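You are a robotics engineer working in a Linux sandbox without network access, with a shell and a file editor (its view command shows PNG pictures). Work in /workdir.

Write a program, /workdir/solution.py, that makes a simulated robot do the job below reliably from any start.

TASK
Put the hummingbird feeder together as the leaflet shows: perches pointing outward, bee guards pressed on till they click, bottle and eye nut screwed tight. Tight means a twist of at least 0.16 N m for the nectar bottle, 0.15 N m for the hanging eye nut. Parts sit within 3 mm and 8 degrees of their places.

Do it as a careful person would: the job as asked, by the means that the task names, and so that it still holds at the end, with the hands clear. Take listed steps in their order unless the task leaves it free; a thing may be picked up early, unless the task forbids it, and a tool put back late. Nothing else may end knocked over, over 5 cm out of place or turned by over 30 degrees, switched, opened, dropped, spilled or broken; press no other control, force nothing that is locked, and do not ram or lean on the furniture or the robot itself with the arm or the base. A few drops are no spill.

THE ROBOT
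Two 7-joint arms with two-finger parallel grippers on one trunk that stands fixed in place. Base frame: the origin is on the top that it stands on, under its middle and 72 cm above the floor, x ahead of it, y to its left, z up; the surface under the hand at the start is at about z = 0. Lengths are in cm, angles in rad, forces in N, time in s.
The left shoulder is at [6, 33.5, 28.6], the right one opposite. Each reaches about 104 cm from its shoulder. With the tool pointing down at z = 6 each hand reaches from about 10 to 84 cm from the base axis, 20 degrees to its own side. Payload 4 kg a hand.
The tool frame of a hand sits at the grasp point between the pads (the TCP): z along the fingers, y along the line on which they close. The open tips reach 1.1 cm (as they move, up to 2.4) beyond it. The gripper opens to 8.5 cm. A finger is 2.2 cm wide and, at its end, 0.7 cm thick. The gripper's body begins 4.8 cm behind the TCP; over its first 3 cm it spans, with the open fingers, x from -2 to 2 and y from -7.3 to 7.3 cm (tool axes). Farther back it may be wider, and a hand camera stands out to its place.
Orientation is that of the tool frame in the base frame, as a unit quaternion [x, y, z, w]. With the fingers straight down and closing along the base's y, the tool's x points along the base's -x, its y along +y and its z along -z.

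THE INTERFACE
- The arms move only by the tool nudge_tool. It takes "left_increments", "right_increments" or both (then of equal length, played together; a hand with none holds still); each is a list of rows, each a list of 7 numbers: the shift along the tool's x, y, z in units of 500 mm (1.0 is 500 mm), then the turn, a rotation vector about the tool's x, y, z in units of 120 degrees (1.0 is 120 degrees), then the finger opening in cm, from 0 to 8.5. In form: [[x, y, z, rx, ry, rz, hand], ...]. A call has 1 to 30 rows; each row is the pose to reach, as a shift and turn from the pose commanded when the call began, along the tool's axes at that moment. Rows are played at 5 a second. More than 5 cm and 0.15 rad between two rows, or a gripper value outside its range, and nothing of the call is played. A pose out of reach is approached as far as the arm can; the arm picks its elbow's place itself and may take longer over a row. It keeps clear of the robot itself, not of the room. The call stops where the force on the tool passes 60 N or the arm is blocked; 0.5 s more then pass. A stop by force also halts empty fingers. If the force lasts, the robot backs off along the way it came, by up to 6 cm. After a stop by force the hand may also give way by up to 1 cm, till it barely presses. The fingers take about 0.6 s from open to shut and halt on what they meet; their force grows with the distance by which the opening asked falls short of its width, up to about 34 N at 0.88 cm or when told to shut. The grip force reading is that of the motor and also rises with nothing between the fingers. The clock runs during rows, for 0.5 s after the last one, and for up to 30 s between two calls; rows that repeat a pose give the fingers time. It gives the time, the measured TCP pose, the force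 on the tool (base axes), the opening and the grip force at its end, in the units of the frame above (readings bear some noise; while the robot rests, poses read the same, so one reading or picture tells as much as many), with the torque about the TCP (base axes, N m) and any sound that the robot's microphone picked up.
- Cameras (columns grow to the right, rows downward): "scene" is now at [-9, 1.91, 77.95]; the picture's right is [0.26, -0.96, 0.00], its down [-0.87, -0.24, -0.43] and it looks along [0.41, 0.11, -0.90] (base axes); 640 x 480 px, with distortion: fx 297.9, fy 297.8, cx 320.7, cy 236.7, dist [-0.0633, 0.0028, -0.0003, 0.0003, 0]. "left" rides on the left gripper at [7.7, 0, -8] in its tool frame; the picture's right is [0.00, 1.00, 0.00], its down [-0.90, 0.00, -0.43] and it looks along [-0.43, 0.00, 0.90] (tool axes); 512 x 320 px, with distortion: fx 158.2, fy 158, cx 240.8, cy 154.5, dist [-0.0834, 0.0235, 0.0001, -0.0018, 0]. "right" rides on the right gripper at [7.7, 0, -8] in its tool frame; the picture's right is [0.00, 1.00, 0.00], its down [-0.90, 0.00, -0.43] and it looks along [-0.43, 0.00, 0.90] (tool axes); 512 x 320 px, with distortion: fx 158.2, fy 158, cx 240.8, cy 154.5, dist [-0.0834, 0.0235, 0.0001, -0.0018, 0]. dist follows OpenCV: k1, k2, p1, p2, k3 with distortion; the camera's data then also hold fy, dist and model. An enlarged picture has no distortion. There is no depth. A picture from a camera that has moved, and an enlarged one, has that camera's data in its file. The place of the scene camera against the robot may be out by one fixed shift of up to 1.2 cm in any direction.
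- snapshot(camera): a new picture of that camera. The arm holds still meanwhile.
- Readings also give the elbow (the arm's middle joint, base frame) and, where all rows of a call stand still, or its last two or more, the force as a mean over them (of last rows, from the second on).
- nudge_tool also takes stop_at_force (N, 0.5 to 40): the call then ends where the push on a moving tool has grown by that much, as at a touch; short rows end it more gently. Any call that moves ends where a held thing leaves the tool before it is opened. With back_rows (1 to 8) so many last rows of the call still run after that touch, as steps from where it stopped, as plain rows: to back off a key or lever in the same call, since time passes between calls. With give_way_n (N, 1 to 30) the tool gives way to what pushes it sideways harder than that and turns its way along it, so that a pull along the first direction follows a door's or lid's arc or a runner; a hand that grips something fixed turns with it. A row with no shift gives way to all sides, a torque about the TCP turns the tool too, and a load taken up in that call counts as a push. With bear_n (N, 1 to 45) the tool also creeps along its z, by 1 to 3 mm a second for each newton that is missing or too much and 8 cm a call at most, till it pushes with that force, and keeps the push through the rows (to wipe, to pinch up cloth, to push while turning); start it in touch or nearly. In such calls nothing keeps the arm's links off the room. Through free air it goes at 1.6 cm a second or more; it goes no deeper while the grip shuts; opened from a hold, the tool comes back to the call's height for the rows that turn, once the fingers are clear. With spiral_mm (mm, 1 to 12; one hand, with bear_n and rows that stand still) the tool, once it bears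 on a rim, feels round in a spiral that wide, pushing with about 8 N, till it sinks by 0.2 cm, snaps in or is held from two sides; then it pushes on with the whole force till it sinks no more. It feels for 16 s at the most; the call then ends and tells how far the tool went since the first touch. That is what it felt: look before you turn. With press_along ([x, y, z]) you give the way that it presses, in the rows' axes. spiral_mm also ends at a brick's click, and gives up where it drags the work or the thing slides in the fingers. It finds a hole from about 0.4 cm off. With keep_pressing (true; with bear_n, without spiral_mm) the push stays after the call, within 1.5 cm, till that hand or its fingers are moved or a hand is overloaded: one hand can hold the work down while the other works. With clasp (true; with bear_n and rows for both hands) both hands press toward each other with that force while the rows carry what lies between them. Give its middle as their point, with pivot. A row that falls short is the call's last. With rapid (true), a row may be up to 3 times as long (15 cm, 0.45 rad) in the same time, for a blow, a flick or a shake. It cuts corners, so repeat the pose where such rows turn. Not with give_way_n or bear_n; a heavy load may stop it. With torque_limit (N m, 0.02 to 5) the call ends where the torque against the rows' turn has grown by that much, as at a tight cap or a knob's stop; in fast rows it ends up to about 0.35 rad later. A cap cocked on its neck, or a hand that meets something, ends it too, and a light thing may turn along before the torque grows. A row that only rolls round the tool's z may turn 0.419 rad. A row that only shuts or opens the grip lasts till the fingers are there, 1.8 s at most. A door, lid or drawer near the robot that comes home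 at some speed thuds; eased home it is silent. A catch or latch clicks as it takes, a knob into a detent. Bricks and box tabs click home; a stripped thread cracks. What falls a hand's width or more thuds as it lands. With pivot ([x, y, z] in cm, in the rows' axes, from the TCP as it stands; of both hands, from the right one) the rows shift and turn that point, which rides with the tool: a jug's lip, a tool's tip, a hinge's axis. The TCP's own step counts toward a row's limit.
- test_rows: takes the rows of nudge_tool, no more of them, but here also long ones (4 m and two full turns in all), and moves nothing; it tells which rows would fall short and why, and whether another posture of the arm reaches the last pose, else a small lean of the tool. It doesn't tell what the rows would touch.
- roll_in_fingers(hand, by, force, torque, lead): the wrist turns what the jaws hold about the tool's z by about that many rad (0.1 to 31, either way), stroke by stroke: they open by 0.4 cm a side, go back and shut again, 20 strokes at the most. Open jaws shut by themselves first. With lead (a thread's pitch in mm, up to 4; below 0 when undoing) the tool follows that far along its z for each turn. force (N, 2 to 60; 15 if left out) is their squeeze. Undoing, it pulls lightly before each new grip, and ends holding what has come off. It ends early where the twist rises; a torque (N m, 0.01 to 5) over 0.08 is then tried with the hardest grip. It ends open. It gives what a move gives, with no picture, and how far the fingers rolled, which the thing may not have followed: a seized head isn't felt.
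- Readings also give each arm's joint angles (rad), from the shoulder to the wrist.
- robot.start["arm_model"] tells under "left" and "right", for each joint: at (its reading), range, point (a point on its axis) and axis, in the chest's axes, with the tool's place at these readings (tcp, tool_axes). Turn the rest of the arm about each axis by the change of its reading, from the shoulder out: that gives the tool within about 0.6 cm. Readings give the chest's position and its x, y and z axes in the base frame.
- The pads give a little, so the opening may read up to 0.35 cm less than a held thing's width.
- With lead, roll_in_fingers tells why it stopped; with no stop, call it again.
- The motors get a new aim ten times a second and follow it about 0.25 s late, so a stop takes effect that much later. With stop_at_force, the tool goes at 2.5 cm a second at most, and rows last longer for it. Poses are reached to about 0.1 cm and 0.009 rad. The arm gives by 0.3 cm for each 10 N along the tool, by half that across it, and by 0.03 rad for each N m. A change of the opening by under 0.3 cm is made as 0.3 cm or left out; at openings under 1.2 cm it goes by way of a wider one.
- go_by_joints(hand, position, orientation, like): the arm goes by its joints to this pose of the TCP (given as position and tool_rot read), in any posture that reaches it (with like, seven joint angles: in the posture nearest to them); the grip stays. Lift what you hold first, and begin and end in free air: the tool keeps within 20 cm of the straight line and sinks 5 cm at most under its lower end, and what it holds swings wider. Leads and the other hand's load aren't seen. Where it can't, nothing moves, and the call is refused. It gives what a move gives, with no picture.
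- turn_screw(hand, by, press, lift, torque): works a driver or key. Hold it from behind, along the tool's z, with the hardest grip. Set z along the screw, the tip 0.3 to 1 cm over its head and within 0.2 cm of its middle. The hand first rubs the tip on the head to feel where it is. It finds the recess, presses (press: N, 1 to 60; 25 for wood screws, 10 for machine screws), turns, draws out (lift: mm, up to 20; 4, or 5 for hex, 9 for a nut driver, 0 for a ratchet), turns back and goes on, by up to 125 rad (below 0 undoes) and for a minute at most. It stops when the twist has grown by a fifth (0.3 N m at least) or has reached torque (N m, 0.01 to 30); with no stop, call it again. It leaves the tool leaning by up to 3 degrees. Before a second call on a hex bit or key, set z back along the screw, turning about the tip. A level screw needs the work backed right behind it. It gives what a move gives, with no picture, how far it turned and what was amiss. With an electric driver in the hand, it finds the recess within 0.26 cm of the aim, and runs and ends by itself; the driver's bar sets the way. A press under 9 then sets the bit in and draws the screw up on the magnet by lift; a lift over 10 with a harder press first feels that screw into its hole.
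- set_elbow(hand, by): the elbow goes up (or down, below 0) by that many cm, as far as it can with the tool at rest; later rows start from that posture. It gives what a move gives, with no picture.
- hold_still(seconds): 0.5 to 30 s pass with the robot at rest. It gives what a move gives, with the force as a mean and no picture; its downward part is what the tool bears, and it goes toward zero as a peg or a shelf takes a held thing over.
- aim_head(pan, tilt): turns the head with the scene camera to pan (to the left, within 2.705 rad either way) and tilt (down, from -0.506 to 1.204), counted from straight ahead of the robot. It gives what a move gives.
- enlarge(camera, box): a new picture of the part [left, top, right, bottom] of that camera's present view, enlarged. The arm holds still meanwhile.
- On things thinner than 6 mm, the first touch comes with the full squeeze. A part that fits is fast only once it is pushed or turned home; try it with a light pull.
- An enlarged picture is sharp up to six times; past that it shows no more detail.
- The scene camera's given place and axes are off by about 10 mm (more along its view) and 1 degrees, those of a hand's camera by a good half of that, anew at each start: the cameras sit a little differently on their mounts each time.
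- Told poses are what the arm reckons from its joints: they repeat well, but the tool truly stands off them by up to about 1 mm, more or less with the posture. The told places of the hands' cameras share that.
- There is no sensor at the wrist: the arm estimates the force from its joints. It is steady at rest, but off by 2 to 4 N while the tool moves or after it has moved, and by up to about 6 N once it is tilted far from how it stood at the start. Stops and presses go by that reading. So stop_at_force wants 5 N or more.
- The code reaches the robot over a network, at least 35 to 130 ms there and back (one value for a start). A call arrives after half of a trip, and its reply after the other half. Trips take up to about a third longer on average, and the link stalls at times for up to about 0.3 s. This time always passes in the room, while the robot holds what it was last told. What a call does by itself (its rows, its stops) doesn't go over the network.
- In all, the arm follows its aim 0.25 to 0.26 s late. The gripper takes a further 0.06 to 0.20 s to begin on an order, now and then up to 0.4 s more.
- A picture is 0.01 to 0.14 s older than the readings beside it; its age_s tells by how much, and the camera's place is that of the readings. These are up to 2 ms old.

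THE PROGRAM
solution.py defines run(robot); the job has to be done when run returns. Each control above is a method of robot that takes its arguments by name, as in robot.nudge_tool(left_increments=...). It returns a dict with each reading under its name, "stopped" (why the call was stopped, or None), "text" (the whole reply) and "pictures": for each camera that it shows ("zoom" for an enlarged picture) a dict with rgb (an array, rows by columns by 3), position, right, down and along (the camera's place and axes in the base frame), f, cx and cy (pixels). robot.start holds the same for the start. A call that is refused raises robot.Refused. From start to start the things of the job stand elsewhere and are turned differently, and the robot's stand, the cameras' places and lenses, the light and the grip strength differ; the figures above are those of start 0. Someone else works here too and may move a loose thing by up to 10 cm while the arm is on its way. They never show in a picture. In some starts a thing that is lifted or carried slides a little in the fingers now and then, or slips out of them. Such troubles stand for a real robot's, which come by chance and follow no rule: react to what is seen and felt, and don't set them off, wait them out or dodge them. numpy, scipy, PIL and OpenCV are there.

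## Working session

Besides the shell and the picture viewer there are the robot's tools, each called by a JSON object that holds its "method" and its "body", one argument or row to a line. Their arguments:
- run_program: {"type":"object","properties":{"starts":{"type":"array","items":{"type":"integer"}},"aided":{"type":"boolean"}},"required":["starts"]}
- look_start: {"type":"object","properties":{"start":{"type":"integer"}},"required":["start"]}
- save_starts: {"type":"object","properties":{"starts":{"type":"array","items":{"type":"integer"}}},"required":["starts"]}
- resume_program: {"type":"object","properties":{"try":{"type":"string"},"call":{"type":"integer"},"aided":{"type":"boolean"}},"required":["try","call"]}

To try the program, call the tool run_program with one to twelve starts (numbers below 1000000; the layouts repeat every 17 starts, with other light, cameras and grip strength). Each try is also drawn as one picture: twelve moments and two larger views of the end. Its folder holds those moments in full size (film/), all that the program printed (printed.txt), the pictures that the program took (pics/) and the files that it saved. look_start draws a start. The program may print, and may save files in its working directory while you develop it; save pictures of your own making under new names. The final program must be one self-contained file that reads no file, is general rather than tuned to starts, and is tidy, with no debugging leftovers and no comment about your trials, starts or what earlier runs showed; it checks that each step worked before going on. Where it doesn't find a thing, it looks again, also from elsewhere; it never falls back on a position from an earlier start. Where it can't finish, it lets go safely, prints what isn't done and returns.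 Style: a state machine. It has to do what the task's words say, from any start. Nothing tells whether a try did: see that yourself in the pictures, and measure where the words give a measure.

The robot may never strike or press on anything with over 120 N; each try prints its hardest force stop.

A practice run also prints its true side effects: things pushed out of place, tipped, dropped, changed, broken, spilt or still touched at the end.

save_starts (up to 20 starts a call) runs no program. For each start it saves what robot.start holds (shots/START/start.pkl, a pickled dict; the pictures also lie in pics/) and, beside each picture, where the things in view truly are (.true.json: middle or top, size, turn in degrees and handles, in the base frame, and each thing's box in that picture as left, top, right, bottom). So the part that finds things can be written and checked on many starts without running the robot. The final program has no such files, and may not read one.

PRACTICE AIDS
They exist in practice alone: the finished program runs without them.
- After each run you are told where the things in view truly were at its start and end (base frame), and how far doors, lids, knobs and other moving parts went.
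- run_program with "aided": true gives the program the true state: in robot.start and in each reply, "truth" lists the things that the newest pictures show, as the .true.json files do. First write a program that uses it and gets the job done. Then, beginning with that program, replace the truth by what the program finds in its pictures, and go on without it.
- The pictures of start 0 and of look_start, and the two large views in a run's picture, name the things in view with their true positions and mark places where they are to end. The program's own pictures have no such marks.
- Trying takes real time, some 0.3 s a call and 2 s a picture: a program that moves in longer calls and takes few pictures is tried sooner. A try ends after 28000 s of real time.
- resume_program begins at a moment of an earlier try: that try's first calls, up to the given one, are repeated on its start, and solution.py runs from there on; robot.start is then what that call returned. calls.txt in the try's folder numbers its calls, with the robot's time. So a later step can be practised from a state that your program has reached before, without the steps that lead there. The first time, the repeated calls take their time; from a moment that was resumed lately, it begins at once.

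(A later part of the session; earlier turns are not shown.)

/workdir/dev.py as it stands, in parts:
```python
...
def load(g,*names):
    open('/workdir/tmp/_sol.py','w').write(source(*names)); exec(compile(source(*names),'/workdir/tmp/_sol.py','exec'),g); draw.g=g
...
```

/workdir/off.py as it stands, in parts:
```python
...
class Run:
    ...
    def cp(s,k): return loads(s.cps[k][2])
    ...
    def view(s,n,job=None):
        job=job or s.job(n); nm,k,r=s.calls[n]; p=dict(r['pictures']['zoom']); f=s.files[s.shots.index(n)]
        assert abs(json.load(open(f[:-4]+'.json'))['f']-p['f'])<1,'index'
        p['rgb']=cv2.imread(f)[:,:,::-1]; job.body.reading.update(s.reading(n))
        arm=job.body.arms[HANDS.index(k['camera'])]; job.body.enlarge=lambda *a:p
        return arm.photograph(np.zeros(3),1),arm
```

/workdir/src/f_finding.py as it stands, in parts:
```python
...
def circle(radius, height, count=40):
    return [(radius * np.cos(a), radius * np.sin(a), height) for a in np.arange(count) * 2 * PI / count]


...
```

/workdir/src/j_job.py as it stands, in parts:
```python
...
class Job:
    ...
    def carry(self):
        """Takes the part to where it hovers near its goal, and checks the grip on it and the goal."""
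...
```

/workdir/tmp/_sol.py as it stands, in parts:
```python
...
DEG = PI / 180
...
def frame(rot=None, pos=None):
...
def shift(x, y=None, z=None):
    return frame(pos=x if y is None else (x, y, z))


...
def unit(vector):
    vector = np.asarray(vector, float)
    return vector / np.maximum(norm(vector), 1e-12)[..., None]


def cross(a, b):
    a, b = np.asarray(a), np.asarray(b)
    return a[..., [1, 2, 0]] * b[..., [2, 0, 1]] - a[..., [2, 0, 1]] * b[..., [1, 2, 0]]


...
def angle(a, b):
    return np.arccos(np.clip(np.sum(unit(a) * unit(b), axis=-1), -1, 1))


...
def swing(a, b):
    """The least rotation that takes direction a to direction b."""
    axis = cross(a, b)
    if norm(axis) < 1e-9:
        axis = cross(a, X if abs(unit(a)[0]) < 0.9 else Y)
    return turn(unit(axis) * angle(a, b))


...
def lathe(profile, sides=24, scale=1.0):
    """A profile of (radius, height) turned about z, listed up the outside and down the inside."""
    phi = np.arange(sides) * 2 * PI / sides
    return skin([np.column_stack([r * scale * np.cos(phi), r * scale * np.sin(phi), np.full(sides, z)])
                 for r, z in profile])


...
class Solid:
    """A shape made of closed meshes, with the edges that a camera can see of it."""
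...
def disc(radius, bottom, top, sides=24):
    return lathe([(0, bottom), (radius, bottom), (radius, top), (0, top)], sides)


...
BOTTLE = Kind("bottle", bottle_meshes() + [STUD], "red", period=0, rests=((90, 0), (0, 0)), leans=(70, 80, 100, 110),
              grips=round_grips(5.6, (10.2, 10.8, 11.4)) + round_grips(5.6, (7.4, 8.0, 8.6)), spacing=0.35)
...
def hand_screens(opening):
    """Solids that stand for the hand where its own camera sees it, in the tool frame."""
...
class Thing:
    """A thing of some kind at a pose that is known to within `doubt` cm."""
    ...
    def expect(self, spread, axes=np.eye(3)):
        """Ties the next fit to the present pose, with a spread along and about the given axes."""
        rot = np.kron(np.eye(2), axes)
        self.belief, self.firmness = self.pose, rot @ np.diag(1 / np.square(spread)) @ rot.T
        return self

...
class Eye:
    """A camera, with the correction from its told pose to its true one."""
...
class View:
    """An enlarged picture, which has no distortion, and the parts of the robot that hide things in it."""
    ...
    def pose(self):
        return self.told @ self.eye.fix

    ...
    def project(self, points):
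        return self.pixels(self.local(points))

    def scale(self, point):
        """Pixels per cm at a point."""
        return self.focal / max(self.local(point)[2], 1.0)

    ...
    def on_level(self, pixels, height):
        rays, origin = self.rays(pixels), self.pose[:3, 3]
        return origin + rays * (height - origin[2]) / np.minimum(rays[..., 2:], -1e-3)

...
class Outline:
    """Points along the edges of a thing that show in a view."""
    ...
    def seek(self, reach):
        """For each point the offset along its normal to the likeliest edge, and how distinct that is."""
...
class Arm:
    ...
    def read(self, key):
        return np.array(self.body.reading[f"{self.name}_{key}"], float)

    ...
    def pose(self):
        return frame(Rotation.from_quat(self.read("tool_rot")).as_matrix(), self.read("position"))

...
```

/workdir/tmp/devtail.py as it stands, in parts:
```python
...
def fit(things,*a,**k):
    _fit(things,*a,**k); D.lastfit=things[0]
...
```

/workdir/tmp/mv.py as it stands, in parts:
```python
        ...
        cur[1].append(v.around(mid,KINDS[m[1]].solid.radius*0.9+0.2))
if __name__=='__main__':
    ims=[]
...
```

View /workdir/tmp/a.png

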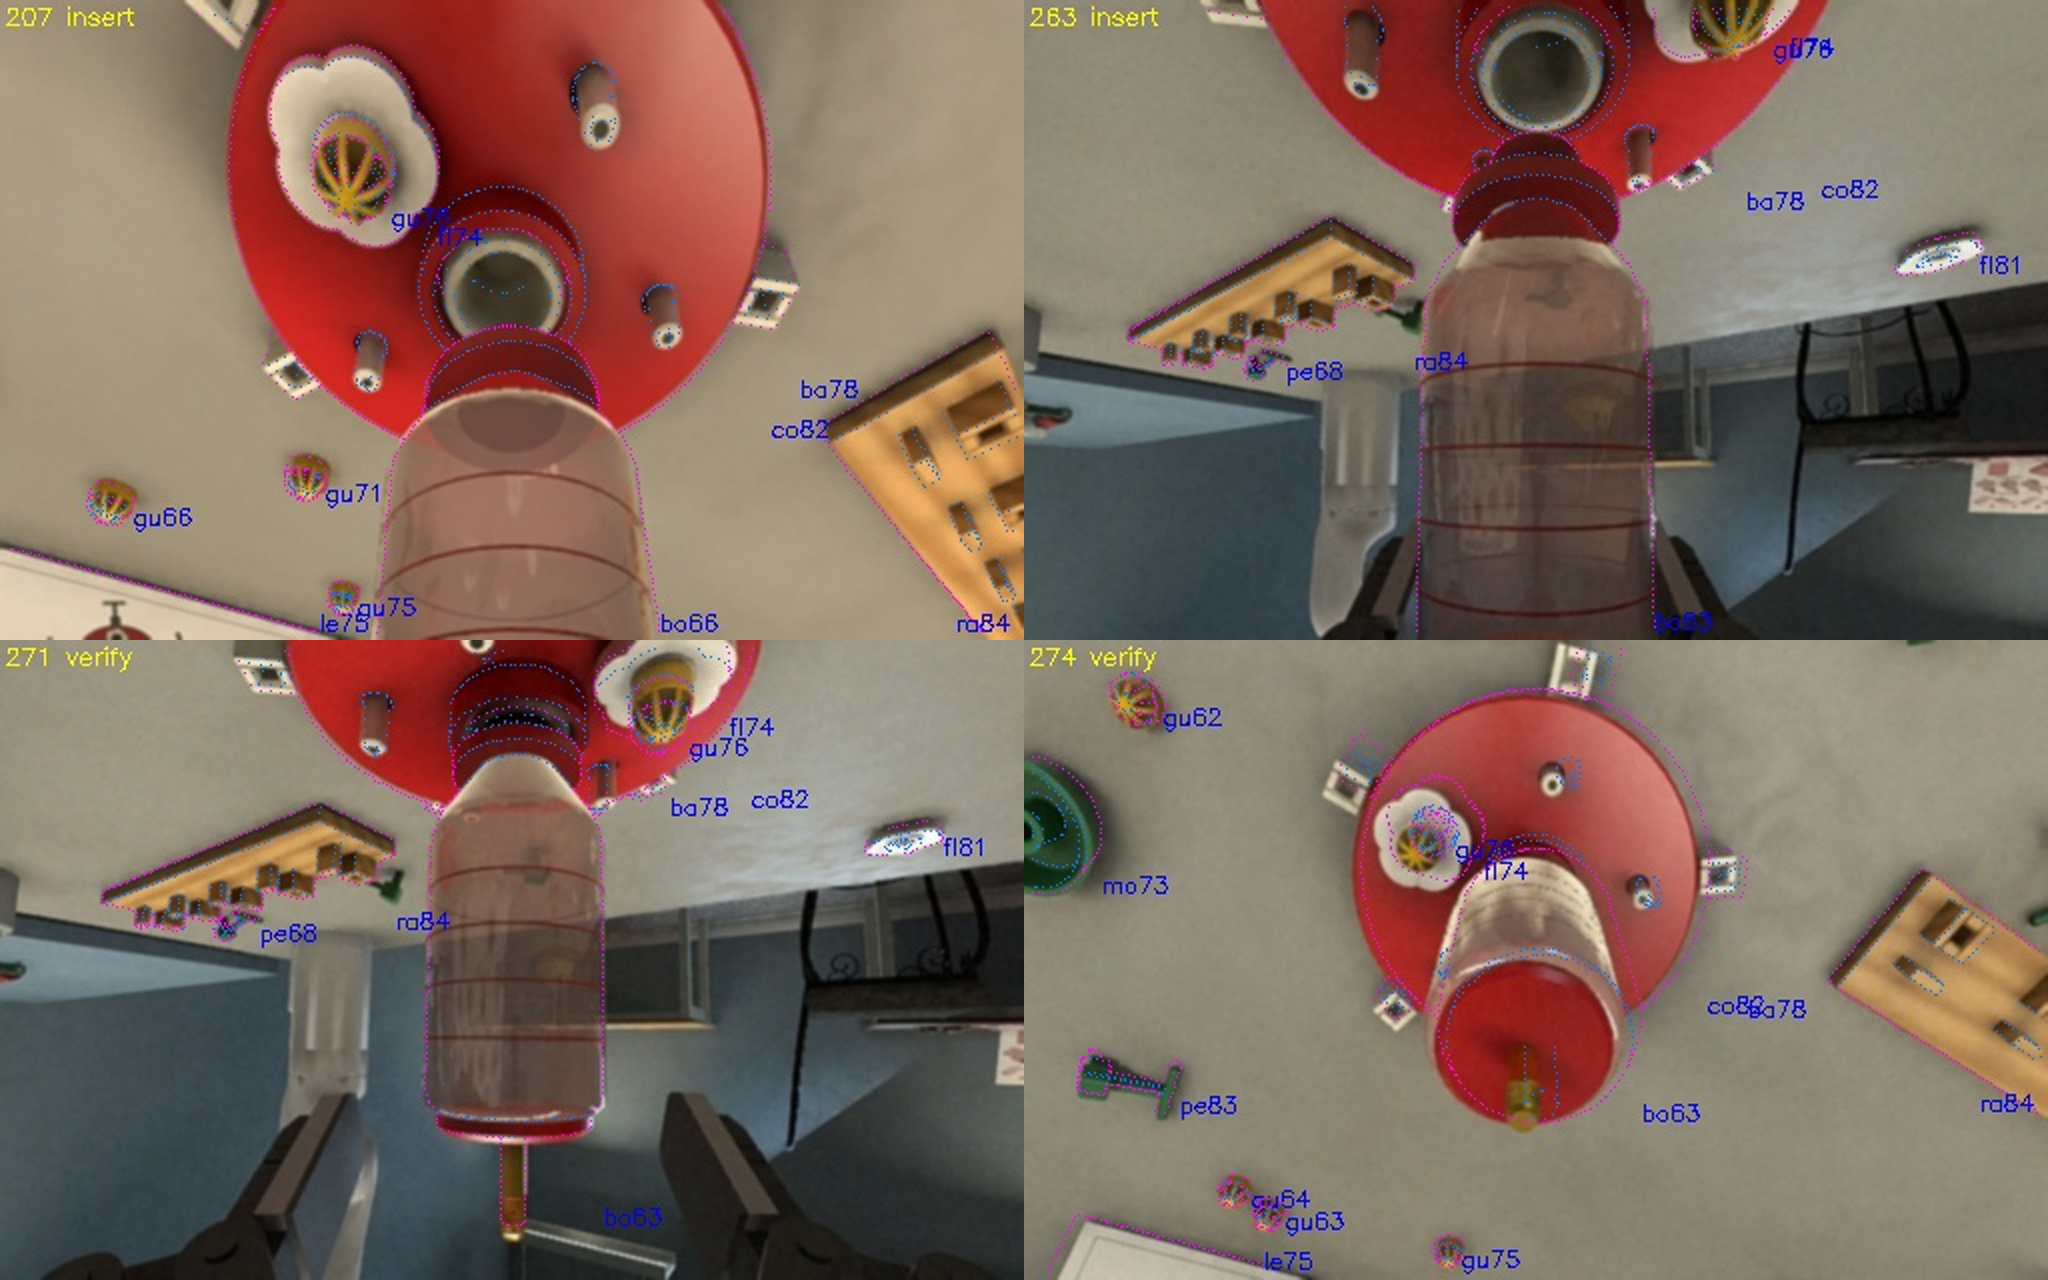

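```bash
cd /workdir && cat src/e_vision.py
```

```text
# ---------------------------------------------------------------- pictures and model fitting

# How far a fit may take a thing from its expected pose: along x, y and z, and about them.
FREE = (3.0, 3.0, 3.0, 1.0, 1.0, 1.0)
LOOSE = (1.0, 1.0, 0.3, 0.3, 0.3, 1.0)
SNUG = (0.3, 0.3, 0.04, 0.03, 0.03, 0.2)
HELD = (0.06, 0.2, 0.08, 0.03, 0.1, 0.03)
FLAT = (1.0, 1.0, 0.02, 0.002, 0.002, 1.0)
SLIDING = (0.2, 0.2, 0.02, 0.001, 0.001, 0.003)


class Thing:
    """A thing of some kind at a pose that is known to within `doubt` cm."""

    def __init__(self, kind, pose, doubt=0.1):
        self.kind, self.solid, self.pose, self.doubt = kind, kind.solid, pose, doubt
        self.score, self.seen, self.failures = 0.0, 0.0, 0
        self.expect(FLAT)

    def expect(self, spread, axes=np.eye(3)):
        """Ties the next fit to the present pose, with a spread along and about the given axes."""
        rot = np.kron(np.eye(2), axes)
        self.belief, self.firmness = self.pose, rot @ np.diag(1 / np.square(spread)) @ rot.T
        return self

    @property
    def middle(self):
        return carry(self.pose, self.solid.middle)

    @property
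    def cloud(self):
        return carry(self.pose, self.solid.cloud)

    def distance(self, points, limit):
        """How far the points are from its surface; beyond their limit, only a lower bound."""
        local = carry(inverse(self.pose), points)
        distance = norm(local - np.clip(local, self.solid.low, self.solid.high))
        near, most = distance < limit, np.max(limit)
        distance[near] = np.minimum(self.kind.tree.query(local[near], distance_upper_bound=most)[0], most)
        return distance


def displace(things, motion):
    for thing in things:
        thing.pose = motion @ thing.pose


class Eye:
    """A camera, with the correction from its told pose to its true one."""

    def __init__(self, offset=0.7, twist=0.012):
        self.fix = np.eye(4)
        self.spread = np.repeat([offset, twist], 3)
        self.firmness = np.diag(1 / self.spread ** 2)


def told_pose(picture):
    axes = np.column_stack([picture[key] for key in ("right", "down", "along")])
    return frame(Rotation.from_matrix(axes).as_matrix(), picture["position"])


def ramp(value, start, end):
    return np.clip((value - start) / (end - start), 0, 1)


def hues(rgb):
    """Redness, yellowness and lightness, all on a logarithmic scale."""
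    red, green, blue = np.moveaxis(np.log(rgb + 8), -1, 0)
    return red - green, green - blue, (red + green + blue) / 3


class View:
    """An enlarged picture, which has no distortion, and the parts of the robot that hide things in it."""

    def __init__(self, picture, eye, screens=(), balls=None):
        self.eye, self.told, self.screens = eye, told_pose(picture), list(screens)
        self.focal, self.centre = picture["f"], np.array([picture["cx"], picture["cy"]])
        self.rgb = cv2.GaussianBlur(np.asarray(picture["rgb"], np.float32), (0, 0), 0.8)
        self.size, self.made, self.focus = np.array(self.rgb.shape[1::-1]), {}, (np.zeros(3), np.inf)
        red, yellow, light = hues(self.rgb[::4, ::4])
        grey = (np.abs(red) < 0.2) & (np.abs(yellow - 0.08) < 0.25) & (light > 3.9)
        self.cast = (np.median(red[grey]), np.median(yellow[grey])) if grey.sum() > 300 else (0.0, 0.1)
        self.depth = np.full(self.rgb.shape[:2], np.inf, np.float32)
        if balls is not None:
            local = self.local(balls[:, :3])
            for k in np.argsort(-local[:, 2]):
                if local[k, 2] > balls[k, 3] + 1:
                    ring = cross(unit(local[k]), [(np.cos(a), np.sin(a), 0) for a in np.arange(12) * PI / 6])
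                    corners = np.clip(self.pixels(local[k] + unit(ring) * balls[k, 3]), -9999, 9999)
                    cv2.fillConvexPoly(self.depth, corners.astype(np.int32), float(local[k, 2]))

    def around(self, point, radius, fineness=np.inf):
        """The part of the picture about a point, with at most `fineness` pixels per cm."""
        scale, middle = self.scale(point), self.project(point)
        low = np.clip(middle - 1.3 * radius * scale, 0, self.size - 24).astype(int)
        high = np.clip(middle + 1.3 * radius * scale, low + 24, self.size).astype(int)
        ratio = min(1.0, max(fineness / scale, 16 / (high - low).min()))
        part, window = copy.copy(self), np.s_[low[1]:high[1], low[0]:high[0]]
        part.rgb = cv2.resize(self.rgb[window], None, fx=ratio, fy=ratio, interpolation=cv2.INTER_AREA)
        part.size, part.made = np.array(part.rgb.shape[1::-1]), {}
        part.depth = cv2.resize(self.depth[window], tuple(part.size), interpolation=cv2.INTER_NEAREST)
        part.focal, part.centre = self.focal * ratio, (self.centre - low + 0.5) * ratio - 0.5
        return part

    def focused(self, point, radius):
        """The same view, in which only the edges within a radius of a point count."""
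        part = self.around(point, radius + 1, 45)
        part.focus = point, radius
        return part

    @property
    def pose(self):
        return self.told @ self.eye.fix

    def local(self, points):
        return carry(inverse(self.pose), points)

    def pixels(self, local):
        return local[..., :2] / np.maximum(local[..., 2:], 1e-3) * self.focal + self.centre

    def project(self, points):
        return self.pixels(self.local(points))

    def scale(self, point):
        """Pixels per cm at a point."""
        return self.focal / max(self.local(point)[2], 1.0)

    def rays(self, pixels):
        flat = (np.asarray(pixels, float) - self.centre) / self.focal
        return np.concatenate([flat, np.ones_like(flat[..., :1])], -1) @ self.pose[:3, :3].T

    def on_level(self, pixels, height):
        rays, origin = self.rays(pixels), self.pose[:3, 3]
        return origin + rays * (height - origin[2]) / np.minimum(rays[..., 2:], -1e-3)

    def shows(self, pixels, margin=2):
        return ((pixels > margin) & (pixels < self.size - 1 - margin)).all(axis=-1)

    def open_to(self, points):
        """Which points lie in the picture, with no arm in front of them."""
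        local = self.local(points)
        pixels = self.pixels(local)
        cells = np.clip(pixels, 0, self.size - 1).astype(int)
        return (self.shows(pixels, 3) & (local[..., 2] > 2) & (norm(points - self.focus[0]) < self.focus[1])
                & (local[..., 2] < self.depth[cells[..., 1], cells[..., 0]]))

    def slopes(self, shrink=1):
        """The relative slopes of three tones along the columns and the rows of the shrunk picture."""
        if shrink not in self.made:
            tone = self.rgb @ np.float32([[0.3, 0.5, 0.2], [0.9, -0.9, 0.0], [0.3, 0.3, -0.6]]).T
            if shrink > 1:
                tone = cv2.GaussianBlur(tone, (0, 0), 0.45 * shrink)[::shrink, ::shrink]
            light = cv2.GaussianBlur(tone[..., 0], (0, 0), max(8 / shrink, 3))[..., None] + 20
            self.made[shrink] = [cv2.Sobel(tone, cv2.CV_32F, dx, 1 - dx, scale=1 / 8) / light for dx in (1, 0)]
        return self.made[shrink]

    def field(self, shrink):
        """Edge directions (as doubled angles) times their distinctness, in the shrunk picture."""
        if ("field", shrink) not in self.made:
            gx, gy = self.slopes(shrink)
            doubled = np.dstack([(gx * gx - gy * gy).sum(axis=2), (2 * gx * gy).sum(axis=2)])
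            self.made["field", shrink] = doubled / (norm(doubled)[..., None] + np.float32(0.035 ** 2))
        return self.made["field", shrink]

    def stain(self, colour):
        """How surely each pixel has a colour."""
        if colour not in self.made:
            red, yellow, light = hues(self.rgb)
            red, yellow = red - self.cast[0], yellow - self.cast[1]
            if colour == "red":
                stain = ramp(red, 0.07, 0.18) * ramp(yellow - 0.2 * red, 0.15, 0.05)
            elif colour == "green":
                stain = ramp(red, -0.1, -0.3) * ramp(yellow, 0.0, 0.12)
            elif colour == "gold":
                stain = ramp(yellow - red, 0.15, 0.4) * ramp(yellow, 0.35, 0.55) * ramp(red, -0.12, -0.02)
            elif colour == "wood":
                stain = ramp(yellow, 0.1, 0.2) * ramp(red, 0.0, 0.06) * ramp(yellow - 0.3 * red, 0.0, 0.1)
            else:
                size = int(np.clip(2.4 * self.scale(self.on_level(self.size / 2, 0)), 5, 250))
                lift = cv2.morphologyEx(light, cv2.MORPH_TOPHAT, np.ones((size, size), np.uint8))
                stain = ramp(lift, 0.1, 0.22) * ramp(np.hypot(red, yellow), 0.3, 0.2)
            self.made[colour] = (stain * ramp(light, 2.7, 3.0)).astype(np.float32)
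        return self.made[colour]

    def silhouette(self, solids, rim=0):
        """The pixels that the (solid, pose) pairs cover, widened by `rim` pixels."""
        mask = np.zeros(self.size[::-1], np.uint8)
        for solid, pose in solids:
            local = self.local(carry(pose, solid.points))
            faces = solid.faces[solid.facing(carry(inverse(pose), self.pose[:3, 3]))]
            corners = np.clip(self.pixels(local), -2e4, 2e4)[faces[(local[faces, 2] > 0.5).all(axis=1)]]
            near = ((corners.max(axis=1) > 0) & (corners.min(axis=1) < self.size)).all(axis=1)
            for triangle in np.rint(corners[near] * 16).astype(np.int32):
                cv2.fillConvexPoly(mask, triangle, 1, shift=4)
        return cv2.dilate(mask, np.ones((2 * int(rim) + 1,) * 2, np.uint8)) > 0


def sample(image, pixels):
    """The image's values at pixels given as an (n, m, 2) array."""
    return cv2.remap(image, pixels.astype(np.float32), None, cv2.INTER_LINEAR, borderMode=cv2.BORDER_REPLICATE)


def shapes(things):
    return [(thing.solid, thing.pose) for thing in things]


def hidden(view, local, solids, slack=0.04):
    """Which points, given in the camera's frame, lie behind any of the (solid, pose) pairs."""
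    result = np.zeros(len(local), bool)
    for solid, pose in solids:
        pose = inverse(view.pose) @ pose
        middle = carry(pose, solid.middle)
        near = np.flatnonzero(~result & (norm(cross(unit(local), middle)) < solid.radius))
        if not len(near):
            continue
        corners = carry(pose, solid.points)[solid.faces[solid.facing(inverse(pose)[:3, 3])]]
        spans = cross(np.roll(corners, -1, axis=1), np.roll(corners, -2, axis=1))
        volume = np.sum(spans[:, 0] * corners[:, 0], axis=1)
        spans = (spans[np.abs(volume) > 1e-7] / volume[np.abs(volume) > 1e-7, None, None]).astype(np.float32)
        points = (local[near] * (1 - slack / norm(local[near]))[:, None]).astype(np.float32).T
        a, b, c = (spans[:, k] @ points for k in range(3))
        result[near] = ((np.minimum(np.minimum(a, b), c) >= 0) & (a + b + c > 1)).any(axis=0)
    return result


class Outline:
    """Points along the edges of a thing that show in a view."""

    def __init__(self, view, thing, others=(), most=500):
        self.view, self.thing, solid, inner = view, thing, thing.solid, thing.kind.inner
        eye = carry(inverse(thing.pose), view.pose[:3, 3])
        front = solid.facing(eye)[solid.sides]
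        turning = front[:, 0] != front[:, 1]
        chosen = np.flatnonzero(turning | (solid.sharp & front.any(axis=1) & (inner > 0)))
        start, end = solid.points[solid.edges[chosen]].transpose(1, 0, 2)
        lengths = norm(cross(end - start, unit(start - eye)))
        total = np.cumsum(lengths)
        step = max(2.5 / view.scale(thing.middle), min(total[-1], 80 * view.focus[1]) / (2 * most))
        marks = np.arange(step / 2, total[-1], step)
        which = np.searchsorted(total, marks)
        self.tangents = (end - start)[which]
        self.points = end[which] - self.tangents * ((total[which] - marks) / lengths[which])[:, None]
        local, _, normals = self.locate()
        keep = ~hidden(view, local, [(solid, thing.pose)])
        whole = keep.sum()
        keep &= view.open_to(carry(thing.pose, self.points))
        keep[keep] = ~hidden(view, local[keep], [*shapes(others), *view.screens])
        self.share = keep.sum() / max(whole, 1)
        local, normals = local[keep], np.pad(normals[keep], ((0, 0), (0, 1)))
        aside = normals * 2 * local[:, 2:] / view.focal
        self.rim = np.zeros(len(local))
        for sign in (1, -1):
            self.rim += sign * ~hidden(view, 50 * (local + sign * aside), [(solid, thing.pose)])
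        self.points, self.tangents = self.points[keep], self.tangents[keep]
        self.weight = np.where(self.rim != 0, 1.0, inner)

    def locate(self):
        """The points in the camera's frame and in the picture, and the edges' normals there."""
        pose = inverse(self.view.pose) @ self.thing.pose
        local = carry(pose, self.points)
        normals = unit(cross(local, self.tangents @ pose[:3, :3].T)[:, :2])
        return local, self.view.pixels(local), normals

    def seek(self, reach):
        """For each point the offset along its normal to the likeliest edge, and how distinct that is."""
        _, pixels, normals = self.locate()
        span = int(np.ceil(2 * reach)) + 1
        steps = np.arange(-span, span + 1)
        probe = pixels[:, None] + steps[:, None] * normals[:, None]
        gx, gy = (sample(slope, probe) for slope in self.view.slopes())
        nx, ny = normals[:, 0, None, None], normals[:, 1, None, None]
        across = norm(gx * nx + gy * ny)
        strength = np.maximum(across - 1.2 * norm(gx * ny - gy * nx), 0)[:, 1:-1]
        before, here, after = across[:, :-2], across[:, 1:-1], across[:, 2:]
        peak = (here >= before) & (here > after)
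        merit = peak * strength / (strength + 0.04) * np.exp(-0.5 * (steps[1:-1] / reach) ** 2)
        best = np.arange(len(pixels)), merit.argmax(axis=1)
        bend = np.minimum(before - 2 * here + after, -1e-6)[best]
        offset = steps[1:-1][best[1]] + np.clip(0.5 * (before - after)[best] / bend, -0.5, 0.5)
        distinct = (peak * strength)[best] ** 2
        self.marks = pixels + offset[:, None] * normals
        self.trust = distinct / (distinct + 0.012 ** 2)
        return offset

    def match(self):
        """The weighted share of the points that have an edge on them."""
        if not self.weight.sum():
            return 0.0
        tolerance = max(1.1, 0.035 * self.view.scale(self.thing.middle))
        close = np.exp(-0.5 * (self.seek(tolerance) / tolerance) ** 2)
        return float(np.average(self.trust * close, weights=self.weight))

    def best_shift(self, reach):
        """Slides the outline by up to `reach` pixels: the best agreement and its shift."""
        if self.weight.sum() < 5:
            return 0.0, np.zeros(2)
        _, pixels, normals = self.locate()
        shrink = int(np.clip(np.ptp(pixels, axis=0).max() / 70, 1, 4))
        span = int(np.ceil(reach / shrink))
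        field = np.pad(self.view.field(shrink), ((span, span + 1), (span, span + 1), (0, 0)))
        cells = np.rint(pixels / shrink).astype(int)
        low, high = cells.min(axis=0), cells.max(axis=0) + 1
        stamp = np.zeros((*(high - low)[::-1], 2), np.float32)
        doubled = np.column_stack([normals[:, 0] ** 2 - normals[:, 1] ** 2, 2 * normals[:, 0] * normals[:, 1]])
        np.add.at(stamp, tuple((cells - low).T[::-1]), doubled * self.weight[:, None] / self.weight.sum())
        agreement = cv2.matchTemplate(field[low[1]:high[1] + 2 * span, low[0]:high[0] + 2 * span], stamp, cv2.TM_CCORR)
        _, top, _, where = cv2.minMaxLoc(agreement)
        return top, (np.array(where) - span) * float(shrink)


def slide(view, thing, reach, others=(), level=True):
    """Moves a thing by up to `reach` cm to where its edges agree best with the picture."""
    middle = thing.middle
    agreement, moved = Outline(view, thing, others, 350).best_shift(reach * view.scale(middle))
    pixel = view.project(middle) + moved
    across = view.pose[:3, 3] + view.rays(pixel) * view.local(middle)[2]
    thing.pose = shift((view.on_level(pixel, middle[2]) if level else across) - middle) @ thing.pose
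    return agreement


def fit(things, views, reaches=(5, 3, 1.5, 1.2), others=(), eyes=(), riders=()):
    """Fits the things' poses, and the given cameras' corrections, to the edges in the views.

    Riders move as one with the first thing; others only hide edges.
    """
    slots = {id(item): slice(6 * k, 6 * k + 6) for k, item in enumerate([*things, *eyes])}
    for reach in reaches:
        outlines = [Outline(view, thing, [other for other in (*others, *things, *riders) if other is not thing])
                    for view in views for thing in (*things, *riders)]
        outlines = [outline for outline in outlines if outline.weight.sum() > 5]
        for step in range(4):
            square, pull = np.zeros((6 * len(slots),) * 2), np.zeros(6 * len(slots))
            for item in (*things, *eyes):
                if item in eyes:
                    error = np.r_[item.fix[:3, 3], rotvec(item.fix[:3, :3])]
                else:
                    error = np.r_[item.middle - carry(item.belief, item.solid.middle),
                                  rotvec(item.pose[:3, :3] @ item.belief[:3, :3].T)]
                square[slots[id(item)], slots[id(item)]] = item.firmness
                pull[slots[id(item)]] = -item.firmness @ error
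            for outline in outlines:
                view, thing = outline.view, things[0] if outline.thing in riders else outline.thing
                if step % 2 == 0:
                    outline.seek(reach)
                local, pixels, normals = outline.locate()
                miss = np.sum((outline.marks - pixels) * normals, axis=1)
                weight = outline.weight * outline.trust / (1 + (miss / (0.7 * reach)) ** 2) ** 2
                weight *= min(1.0, 80 / outline.weight.sum()) / 0.6 ** 2
                slope = np.column_stack([normals, -np.sum(normals * local[:, :2], axis=1) / local[:, 2]])
                slope *= view.focal / local[:, 2:]
                world = slope @ view.pose[:3, :3].T
                lever = carry(outline.thing.pose, outline.points) - thing.middle
                jac = np.zeros((len(miss), len(pull)))
                jac[:, slots[id(thing)]] = np.hstack([world, cross(lever, world)])
                if view.eye in eyes:
                    jac[:, slots[id(view.eye)]] = -np.hstack([slope, cross(local, slope)])
                square += jac.T @ (jac * weight[:, None])
                pull += jac.T @ (miss * weight)
            change = np.linalg.solve(square, pull).reshape(-1, 2, 3)
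            for thing, (move, twist) in zip(things, change):
                displace([thing, *riders] if thing is things[0] else [thing], shift(move) @ turn_about(twist, thing.middle))
            for eye, (move, twist) in zip(eyes, change[len(things):]):
                eye.fix = eye.fix @ shift(move) @ turn(twist)
    for thing in (*things, *riders):
        own = [outline for outline in outlines if outline.thing is thing]
        thing.seen = max((outline.share for outline in own), default=0.0)
        thing.score = min((outline.match() for outline in own if outline.share > 0.4 * thing.seen), default=0.0)


def align_eye(eye, views, poses, solid):
    """Sets a camera's correction so that a solid's poses, found view by view, become one on the table."""
    marks = solid.middle + solid.radius * np.array([X, -X, Y, -Y]) * 0.7
    local = [view.local(carry(pose, marks)) for view, pose in zip(views, poses)]

    def unpack(values):
        return shift(values[:3]) @ turn(values[3:6]), shift(*values[6:8], 0) @ turn(Z * values[8])

    def misses(values):
        fix, pose = unpack(values)
        errors = [carry(view.told @ fix, seen) - carry(pose, marks) for view, seen in zip(views, local)]
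        return np.r_[np.ravel(errors) / 0.1, values[:6] / eye.spread]

    guess = np.r_[np.zeros(6), poses[0][:2, 3], heading(poses[0])]
    eye.fix, pose = unpack(least_squares(misses, guess, loss="soft_l1", f_scale=2.0).x)
    return pose


def aim_eye(view, pixels, points):
    """Sets a view's camera correction so that known points appear at their pixels."""
    def misses(values):
        view.eye.fix = shift(values[:3]) @ turn(values[3:])
        return np.r_[np.ravel(view.project(points) - pixels) / 1.5, values / view.eye.spread]

    misses(least_squares(misses, np.zeros(6), loss="cauchy", f_scale=3.0, x_scale=view.eye.spread).x)
```

```bash
cd /workdir && cat src/b_solids.py && cat > tmp/bt.py <<'E'
exec(open('off.py').read())
import re
sets=[]
for name in ('013_start0','013_start4','013_start6','013_start13','011_start0','011_start4','011_start6'):
    try: R=Run(name)
    except Exception as e: print(name,e); continue
    for k,(n,st,b) in enumerate(R.cps[:-1]):
        if st in('look','pick'):
            try: j=R.cp(k)
            except Exception as e: print(name,'cp',e); break
            if j.part.kind is BOTTLE:
                j2=R.cp(k+1); pose=j.part.pose if st=='pick' else j2.part.pose
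                for m in R.shots:
                    if n<m<=R.cps[k+1][0] and abs(pose[2,2])<.3:
                        v,arm=R.view(m,j); print(name,st,m,v.scale(pose[:3,3]).round(1),(angle(pose[:3,2],v.pose[:3,3]-carry(pose,(0,0,8)))/DEG).round(), pose[:3,3])
                        sets.append((name,m,v,pose))
import pickle
pickle.dump([(a,m,{k:x for k,x in v.__dict__.items() if k not in('screens','eye')},v.eye.fix,[p for s,p in v.screens[:1]],p) for a,m,v,p in sets],open('tmp/bt.pkl','wb'))
E
OMP_NUM_THREADS=1 python tmp/bt.py
```

```text
# ---------------------------------------------------------------- solids

def skin(rings):
    """The closed mesh over rings of points, each counter-clockwise seen from the next."""
    rings = np.asarray(rings, float)
    count, around = rings.shape[:2]
    here = np.arange(count * around).reshape(count, around)
    beside = np.roll(here, -1, axis=1)
    quads = np.stack([here[:-1], beside[:-1], beside[1:], here[1:]], -1).reshape(-1, 4)
    return rings.reshape(-1, 3), np.vstack([quads[:, :3], quads[:, [0, 2, 3]]])


def lathe(profile, sides=24, scale=1.0):
    """A profile of (radius, height) turned about z, listed up the outside and down the inside."""
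    phi = np.arange(sides) * 2 * PI / sides
    return skin([np.column_stack([r * scale * np.cos(phi), r * scale * np.sin(phi), np.full(sides, z)])
                 for r, z in profile])


def prism(outline, bottom, top, bevel=0.0):
    """A convex counter-clockwise outline drawn up along z."""
    outline = np.asarray(outline, float)
    middle = outline.mean(axis=0)
    inset = outline - bevel * np.sign(outline - middle)
    levels = [(0 * outline + middle, bottom), (inset, bottom), (outline, bottom + bevel),
              (outline, top - bevel), (inset, top), (0 * outline + middle, top)]
    return skin([np.column_stack([ring, np.full(len(ring), z)]) for ring, z in levels])


def block(xs, ys, zs, bevel=0.0):
    (x0, x1), (y0, y1), b = xs, ys, bevel
    return prism([(x0 + b, y0), (x1 - b, y0), (x1, y0 + b), (x1, y1 - b),
                  (x1 - b, y1), (x0 + b, y1), (x0, y1 - b), (x0, y0 + b)], *zs, bevel)


def placed(pose, mesh):
    return carry(pose, mesh[0]), mesh[1]


def rod(start, end, radius, sides=12):
    """A capsule."""
    along = np.subtract(end, start)
    arc = np.linspace(0, PI / 2, 4)
    profile = [(radius * np.sin(a), -radius * np.cos(a)) for a in arc]
    profile += [(radius * np.cos(a), norm(along) + radius * np.sin(a)) for a in arc]
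    return placed(shift(start) @ swing(Z, along), lathe(profile, sides))


def hoop(radius, wire, sides=16):
    arc = np.arange(13) * PI / 6
    return lathe(zip(radius + wire * np.cos(arc), wire * np.sin(arc)), sides)


def repeated(count, *meshes):
    return [placed(turn(Z * 2 * PI * k / count), mesh) for k in range(count) for mesh in meshes]


def thinned(points, spacing):
    cells = np.floor(points / spacing + 0.5).astype(np.int64) @ [1 << 40, 1 << 20, 1]
    return points[np.unique(cells, return_index=True)[1]]


class Solid:
    """A shape made of closed meshes, with the edges that a camera can see of it."""

    def __init__(self, *meshes, spacing=0.3):
        points, faces, count = [], [], 0
        for corners, triangles in meshes:
            _, first, merged = np.unique(corners.round(5) + 0.0, axis=0, return_index=True, return_inverse=True)
            points.append(corners[first])
            faces.append(merged.ravel()[triangles] + count)
            count += len(first)
        self.points, faces = np.vstack(points), np.vstack(faces)
        a, b, c = self.points[faces].transpose(1, 0, 2)
        normals = cross(b - a, c - a)
        real = norm(normals) > 1e-8
        self.faces, self.normals = faces[real], unit(normals[real])
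        ends = np.sort(self.faces[:, [0, 1, 1, 2, 2, 0]].reshape(-1, 2), axis=1)
        order = np.lexsort(ends.T)
        twin = np.flatnonzero((ends[order[1:]] == ends[order[:-1]]).all(axis=1))
        sides = np.column_stack([order[twin], order[twin + 1]]) // 3
        bend = angle(self.normals[sides[:, 0]], self.normals[sides[:, 1]])
        bent = bend > 1e-3
        self.edges, self.sides, self.sharp = ends[order[twin]][bent], sides[bent], bend[bent] > 40 * DEG
        self.low, self.high = self.points.min(axis=0), self.points.max(axis=0)
        self.middle = (self.low + self.high) / 2
        self.radius = norm(self.points - self.middle).max()
        self.cloud = self.surface(spacing)

    def surface(self, spacing):
        """Points spread evenly over the faces."""
        corners = self.points[self.faces]
        steps = np.ceil(2 * norm(corners - np.roll(corners, 1, axis=1)).max(axis=1) / spacing).astype(int)
        cloud = []
        for count in np.unique(steps):
            i, j = np.triu_indices(count + 1)
            cloud.append((np.column_stack([i, j - i, count - j]) / count @ corners[steps == count]).reshape(-1, 3))
        return thinned(np.vstack(cloud), spacing)

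    def facing(self, eye):
        """Which faces are turned toward a point given in the solid's frame."""
        return np.sum((eye - self.points[self.faces[:, 0]]) * self.normals, axis=1) > 0

013_start0 look 163 10.6 67.0 [  1.3  -23.38   2.76]
013_start0 pick 167 13.3 62.0 [  1.3  -23.38   2.76]
013_start4 look 176 10.8 75.0 [39.42  0.48  2.45]
013_start4 pick 182 14.0 67.0 [39.42  0.48  2.45]
013_start4 look 187 14.5 107.0 [39.42  0.48  2.45]
013_start4 look 190 13.8 105.0 [44.73  5.55  2.89]
013_start4 pick 195 15.3 78.0 [44.73  5.55  2.89]
013_start6 look 171 11.9 87.0 [  7.63 -25.53   2.1 ]
013_start6 pick 177 13.1 61.0 [  7.63 -25.53   2.1 ]
013_start13 look 183 12.8 84.0 [ 82.08 -22.42   2.12]
013_start13 pick 188 13.4 59.0 [ 82.08 -22.42   2.12]
013_start13 look 244 14.9 111.0 [57.27 10.2   2.56]
013_start13 pick 249 15.4 79.0 [57.27 10.2   2.56]
011_start0 look 121 10.3 65.0 [  1.18 -23.53   2.52]
011_start0 pick 128 13.2 63.0 [  1.18 -23.53   2.52]
011_start4 look 159 11.6 88.0 [39.4   0.79  2.1 ]
011_start4 pick 165 13.0 70.0 [39.4   0.79  2.1 ]
011_start6 look 129 11.5 70.0 [  7.78 -25.64   2.7 ]
011_start6 pick 135 13.2 60.0 [  7.78 -25.64   2.7 ]
```

```bash
cd /workdir && cat > tmp/bt2.py <<'E'
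exec(open('off.py').read())
import pickle
def loadsets(f='tmp/bt.pkl'):
    out=[]
    for a,m,d,fix,scr,p in pickle.load(open(f,'rb')):
        v=View.__new__(View); v.__dict__.update(d); v.eye=Eye(); v.eye.fix=fix; v.screens=[(s,scr[0]) for s in hand_screens(7.4)]
        out.append((a,m,v,p))
    return out
def rect(v,pose,S=45):
    ax=pose[:3,2]; side=unit(cross(ax,v.pose[:3,3]-pose[:3,3]))
    zz,rr=np.meshgrid(np.arange(-1,18,1/S),np.arange(-3.6,3.6,1/S))
    P=pose[:3,3]+zz[...,None]*ax+rr[...,None]*side
    im=cv2.remap(v.rgb,v.project(P).astype(np.float32),None,cv2.INTER_CUBIC).clip(0,255).astype(np.uint8)[:,:,::-1].copy()
    for z in range(0,18):
        for r in (-3,-2,-1,0,1,2,3): cv2.circle(im,(int((z+1)*S),int((r+3.6)*S)),1,(255,0,0),-1)
        cv2.putText(im,str(z),(int((z+1)*S)-4,12),0,.4,(255,0,0))
    return im
if __name__=='__main__':
    ims=[]
    for a,m,v,p in loadsets():
        if (a[-2:],m) not in (('t4',187),('t4',195),('13',244),('13',249),('t6',171),('13',183),('t4',165),('t0',167)): continue
        mid=carry(p,(0,0,7)); mid=v.on_level(v.project(mid),2.75); ax=unit(p[:3,2]*(1,1,0))
        t=Thing(BOTTLE,shift(mid)@swing(Z,ax)@shift(0,0,-7)); fit([t.expect((1,1,.001,.0005,.0005,.3))],[v],(6,4,2,1.5))
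        print(a,m,t.score,t.pose[:3,3]); ims.append(rect(v,t.pose))
    cv2.imwrite('tmp/a.png',np.vstack([np.hstack(ims[k:k+2]) for k in range(0,len(ims),2)]))
E
OMP_NUM_THREADS=1 python tmp/bt2.py
```

```text
013_start0 167 0.5530104184118605 [  1.26 -23.32   2.75]
013_start4 187 0.17415961345539754 [39.41  0.37  2.75]
013_start4 195 0.48772433936114024 [44.62  5.69  2.75]
013_start6 171 0.6376548797994032 [  7.88 -25.63   2.75]
013_start13 183 0.5325923600294893 [ 82.06 -22.39   2.75]
013_start13 244 0.5891699580278972 [57.3  10.18  2.75]
013_start13 249 0.5543382903870362 [57.47 10.11  2.75]
011_start4 165 0.5309012123218282 [39.45  0.66  2.75]
```

View /workdir/tmp/a.png

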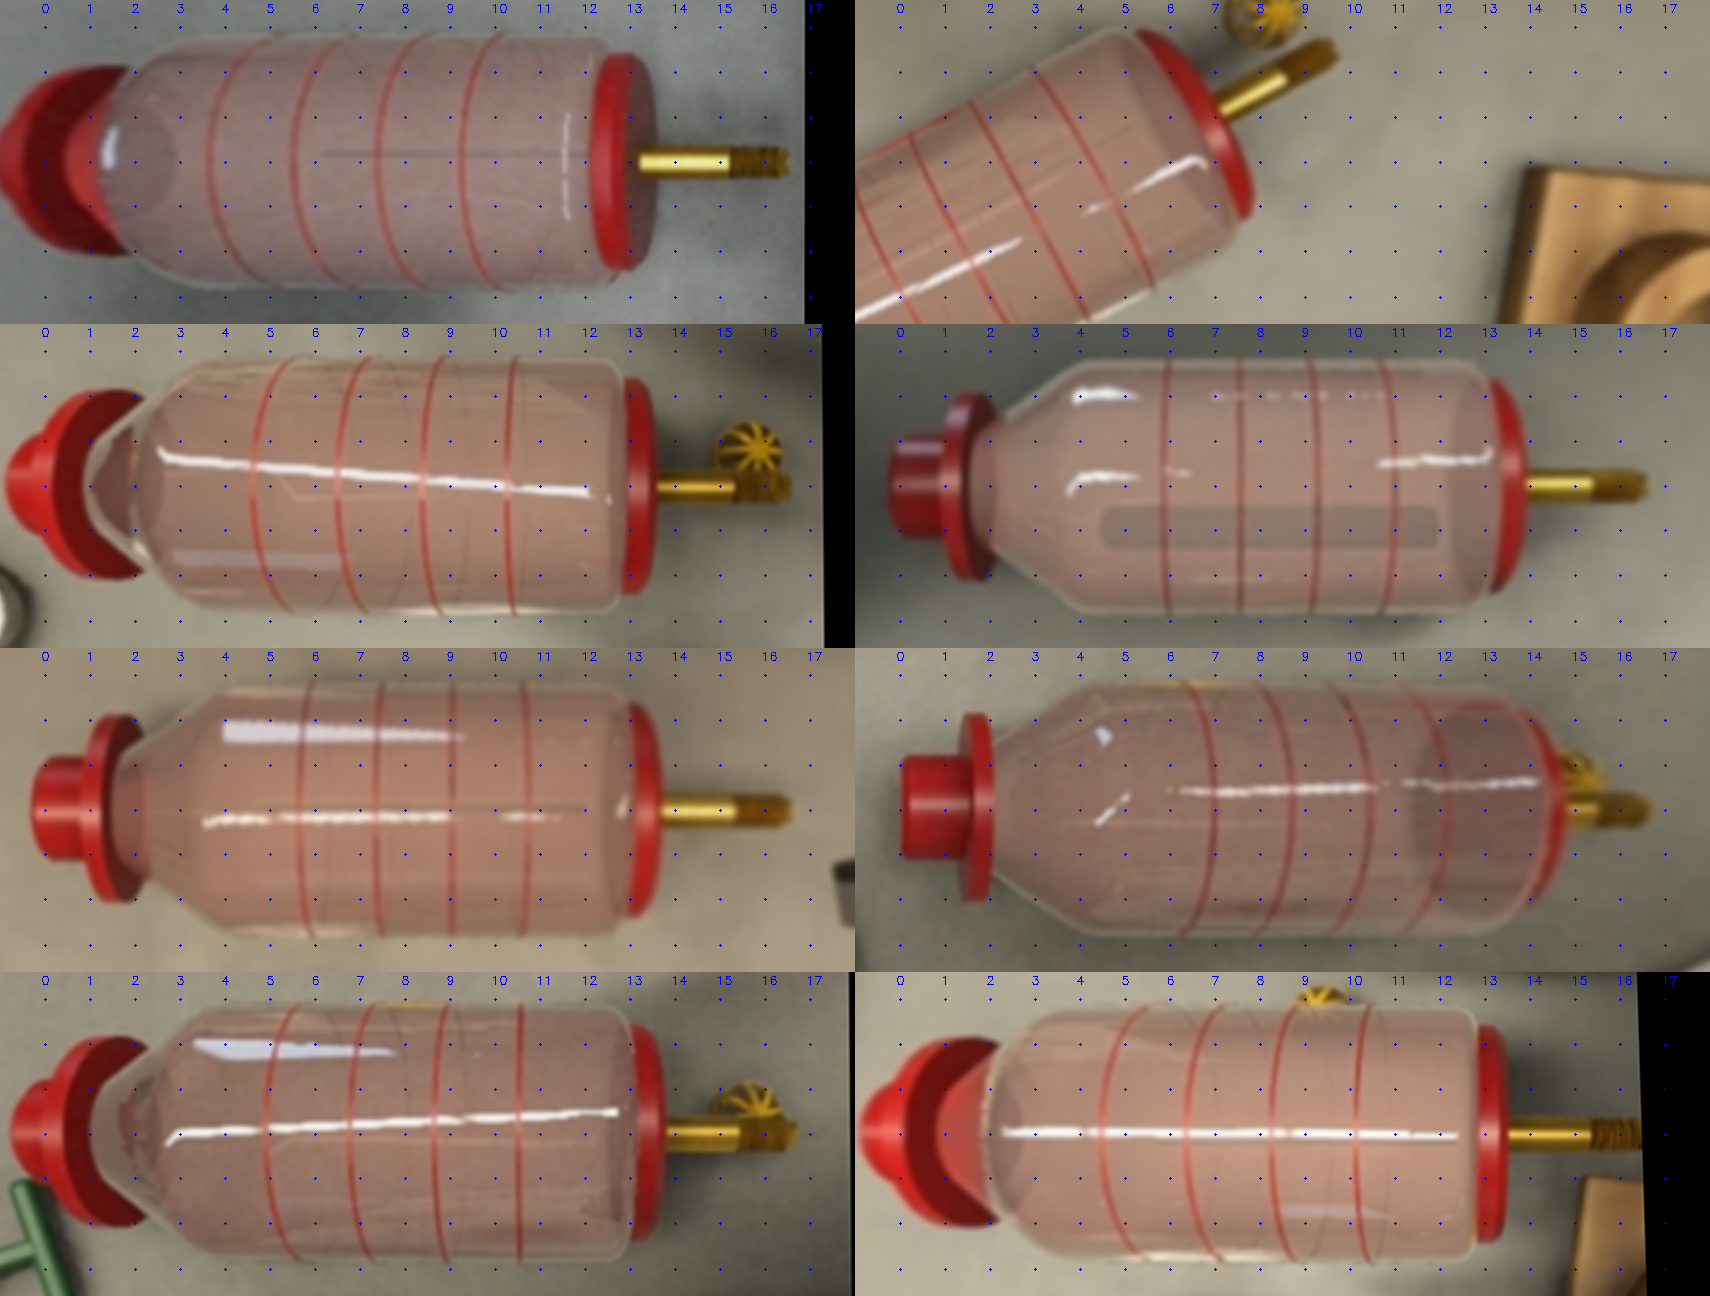

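```bash
cd /workdir && cat > tmp/bt3.py <<'E'
exec(open('tmp/bt2.py').read().split("if __name__")[0])
class K: pass
def build(rn,zn,rc,zc,r0,r1,z1,R,z2,z3,rt,z4,z5,rs,zs,g0,gd):
    body=[(0,0),(rn,0),(rn,zn),(rc,zn),(rc,zc),(r0,zc),(r1,z1),(R,z2),(R,z3),(R-.1,z3+.3),(rt,z4),(rt,z5),(0,z5)]
    return [lathe(body,32),disc(rs,z5-.05,zs,16)]+[disc(R+.015,g0+k*gd-.06,g0+k*gd+.06,32) for k in range(4)]
def mk(P):
    k=K(); k.solid=Solid(*build(**P),spacing=5); k.inner=1.0; return k
P=dict(rn=1.15,zn=1.5,rc=2.08,zc=2.0,r0=1.5,r1=2.55,z1=3.7,R=2.79,z2=4.4,z3=12.5,rt=2.4,z4=12.95,z5=13.4,rs=.35,zs=16.55,g0=5.95,gd=1.56)
S=[]
for a,m,v,p in loadsets():
    if (a[-2:],m) in (('t4',187),): continue
    mid=carry(p,(0,0,7)); mid=v.on_level(v.project(mid),2.79); ax=unit(p[:3,2]*(1,1,0))
    t=Thing(mk(P),shift(mid)@swing(Z,ax)@shift(0,0,-7)); fit([t.expect((1,1,.02,.002,.002,.3))],[v],(6,4,2,1.5))
    if t.score>.45 and v.scale(mid)>12: S.append([v,t.pose]); print(a,m,round(t.score,2))
def cost(P,keep=False):
    k=mk(P); tot=0
    for s in S:
        t=Thing(k,shift(0,0,P['R']-s[1][2,3])@s[1]); fit([t.expect((.2,.2,.03,.002,.002,.02))],[s[0]],(1.8,))
        if keep: s[1]=frame(swing(Z,unit(t.pose[:3,2]*(1,1,0)))[:3,:3],t.pose[:3,3])
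        o=Outline(s[0],t,most=900); off=o.seek(1.5); tot+=np.average(o.trust*np.exp(-.5*(off/1.0)**2),weights=o.weight)
    return tot/len(S)
steps=dict(rn=.04,zn=.05,rc=.04,zc=.05,r0=.08,r1=.06,R=.03,z2=.15,z3=.1,rt=.04,z4=.06,z5=.05,rs=.03,zs=.06,g0=.05,gd=.02)
print(cost(P,True))
for r in range(3):
    for name,d in steps.items():
        d=d*(1,.8,.6)[r]
        a,b,c=[cost({**P,name:P[name]+x}) for x in (-d,0,d)]
        den=a-2*b+c; P[name]=round(float(P[name]+d*(np.clip(.5*(a-c)/den,-1,1) if den<0 else np.sign(c-a))),3)
    print(round(cost(P,True),3),P,flush=True)
E
time OMP_NUM_THREADS=1 python tmp/bt3.py
```

```text
013_start0 167 0.6
013_start4 190 0.59
013_start4 195 0.6
013_start6 171 0.66
013_start6 177 0.59
013_start13 183 0.58
013_start13 188 0.6
013_start13 244 0.6
013_start13 249 0.6
011_start0 128 0.64
011_start4 159 0.65
011_start4 165 0.61
011_start6 129 0.54
011_start6 135 0.56
0.5760711847158232
0.62 {'rn': 1.113, 'zn': 1.55, 'rc': 2.12, 'zc': 1.993, 'r0': 1.42, 'r1': 2.49, 'z1': 3.7, 'R': 2.76, 'z2': 4.25, 'z3': 12.469, 'rt': 2.388, 'z4': 12.89, 'z5': 13.379, 'rs': 0.38, 'zs': 16.552, 'g0': 5.973, 'gd': 1.54}
0.656 {'rn': 1.081, 'zn': 1.534, 'rc': 2.152, 'zc': 1.953, 'r0': 1.41, 'r1': 2.485, 'z1': 3.7, 'R': 2.738, 'z2': 4.197, 'z3': 12.389, 'rt': 2.356, 'z4': 12.875, 'z5': 13.416, 'rs': 0.369, 'zs': 16.574, 'g0': 5.988, 'gd': 1.537}
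0.677 {'rn': 1.057, 'zn': 1.537, 'rc': 2.141, 'zc': 1.934, 'r0': 1.373, 'r1': 2.449, 'z1': 3.7, 'R': 2.728, 'z2': 4.183, 'z3': 12.367, 'rt': 2.352, 'z4': 12.839, 'z5': 13.398, 'rs': 0.368, 'zs': 16.55, 'g0': 6.0, 'gd': 1.534}
real	0m59.509s
user	0m58.501s
sys	0m0.309s
```

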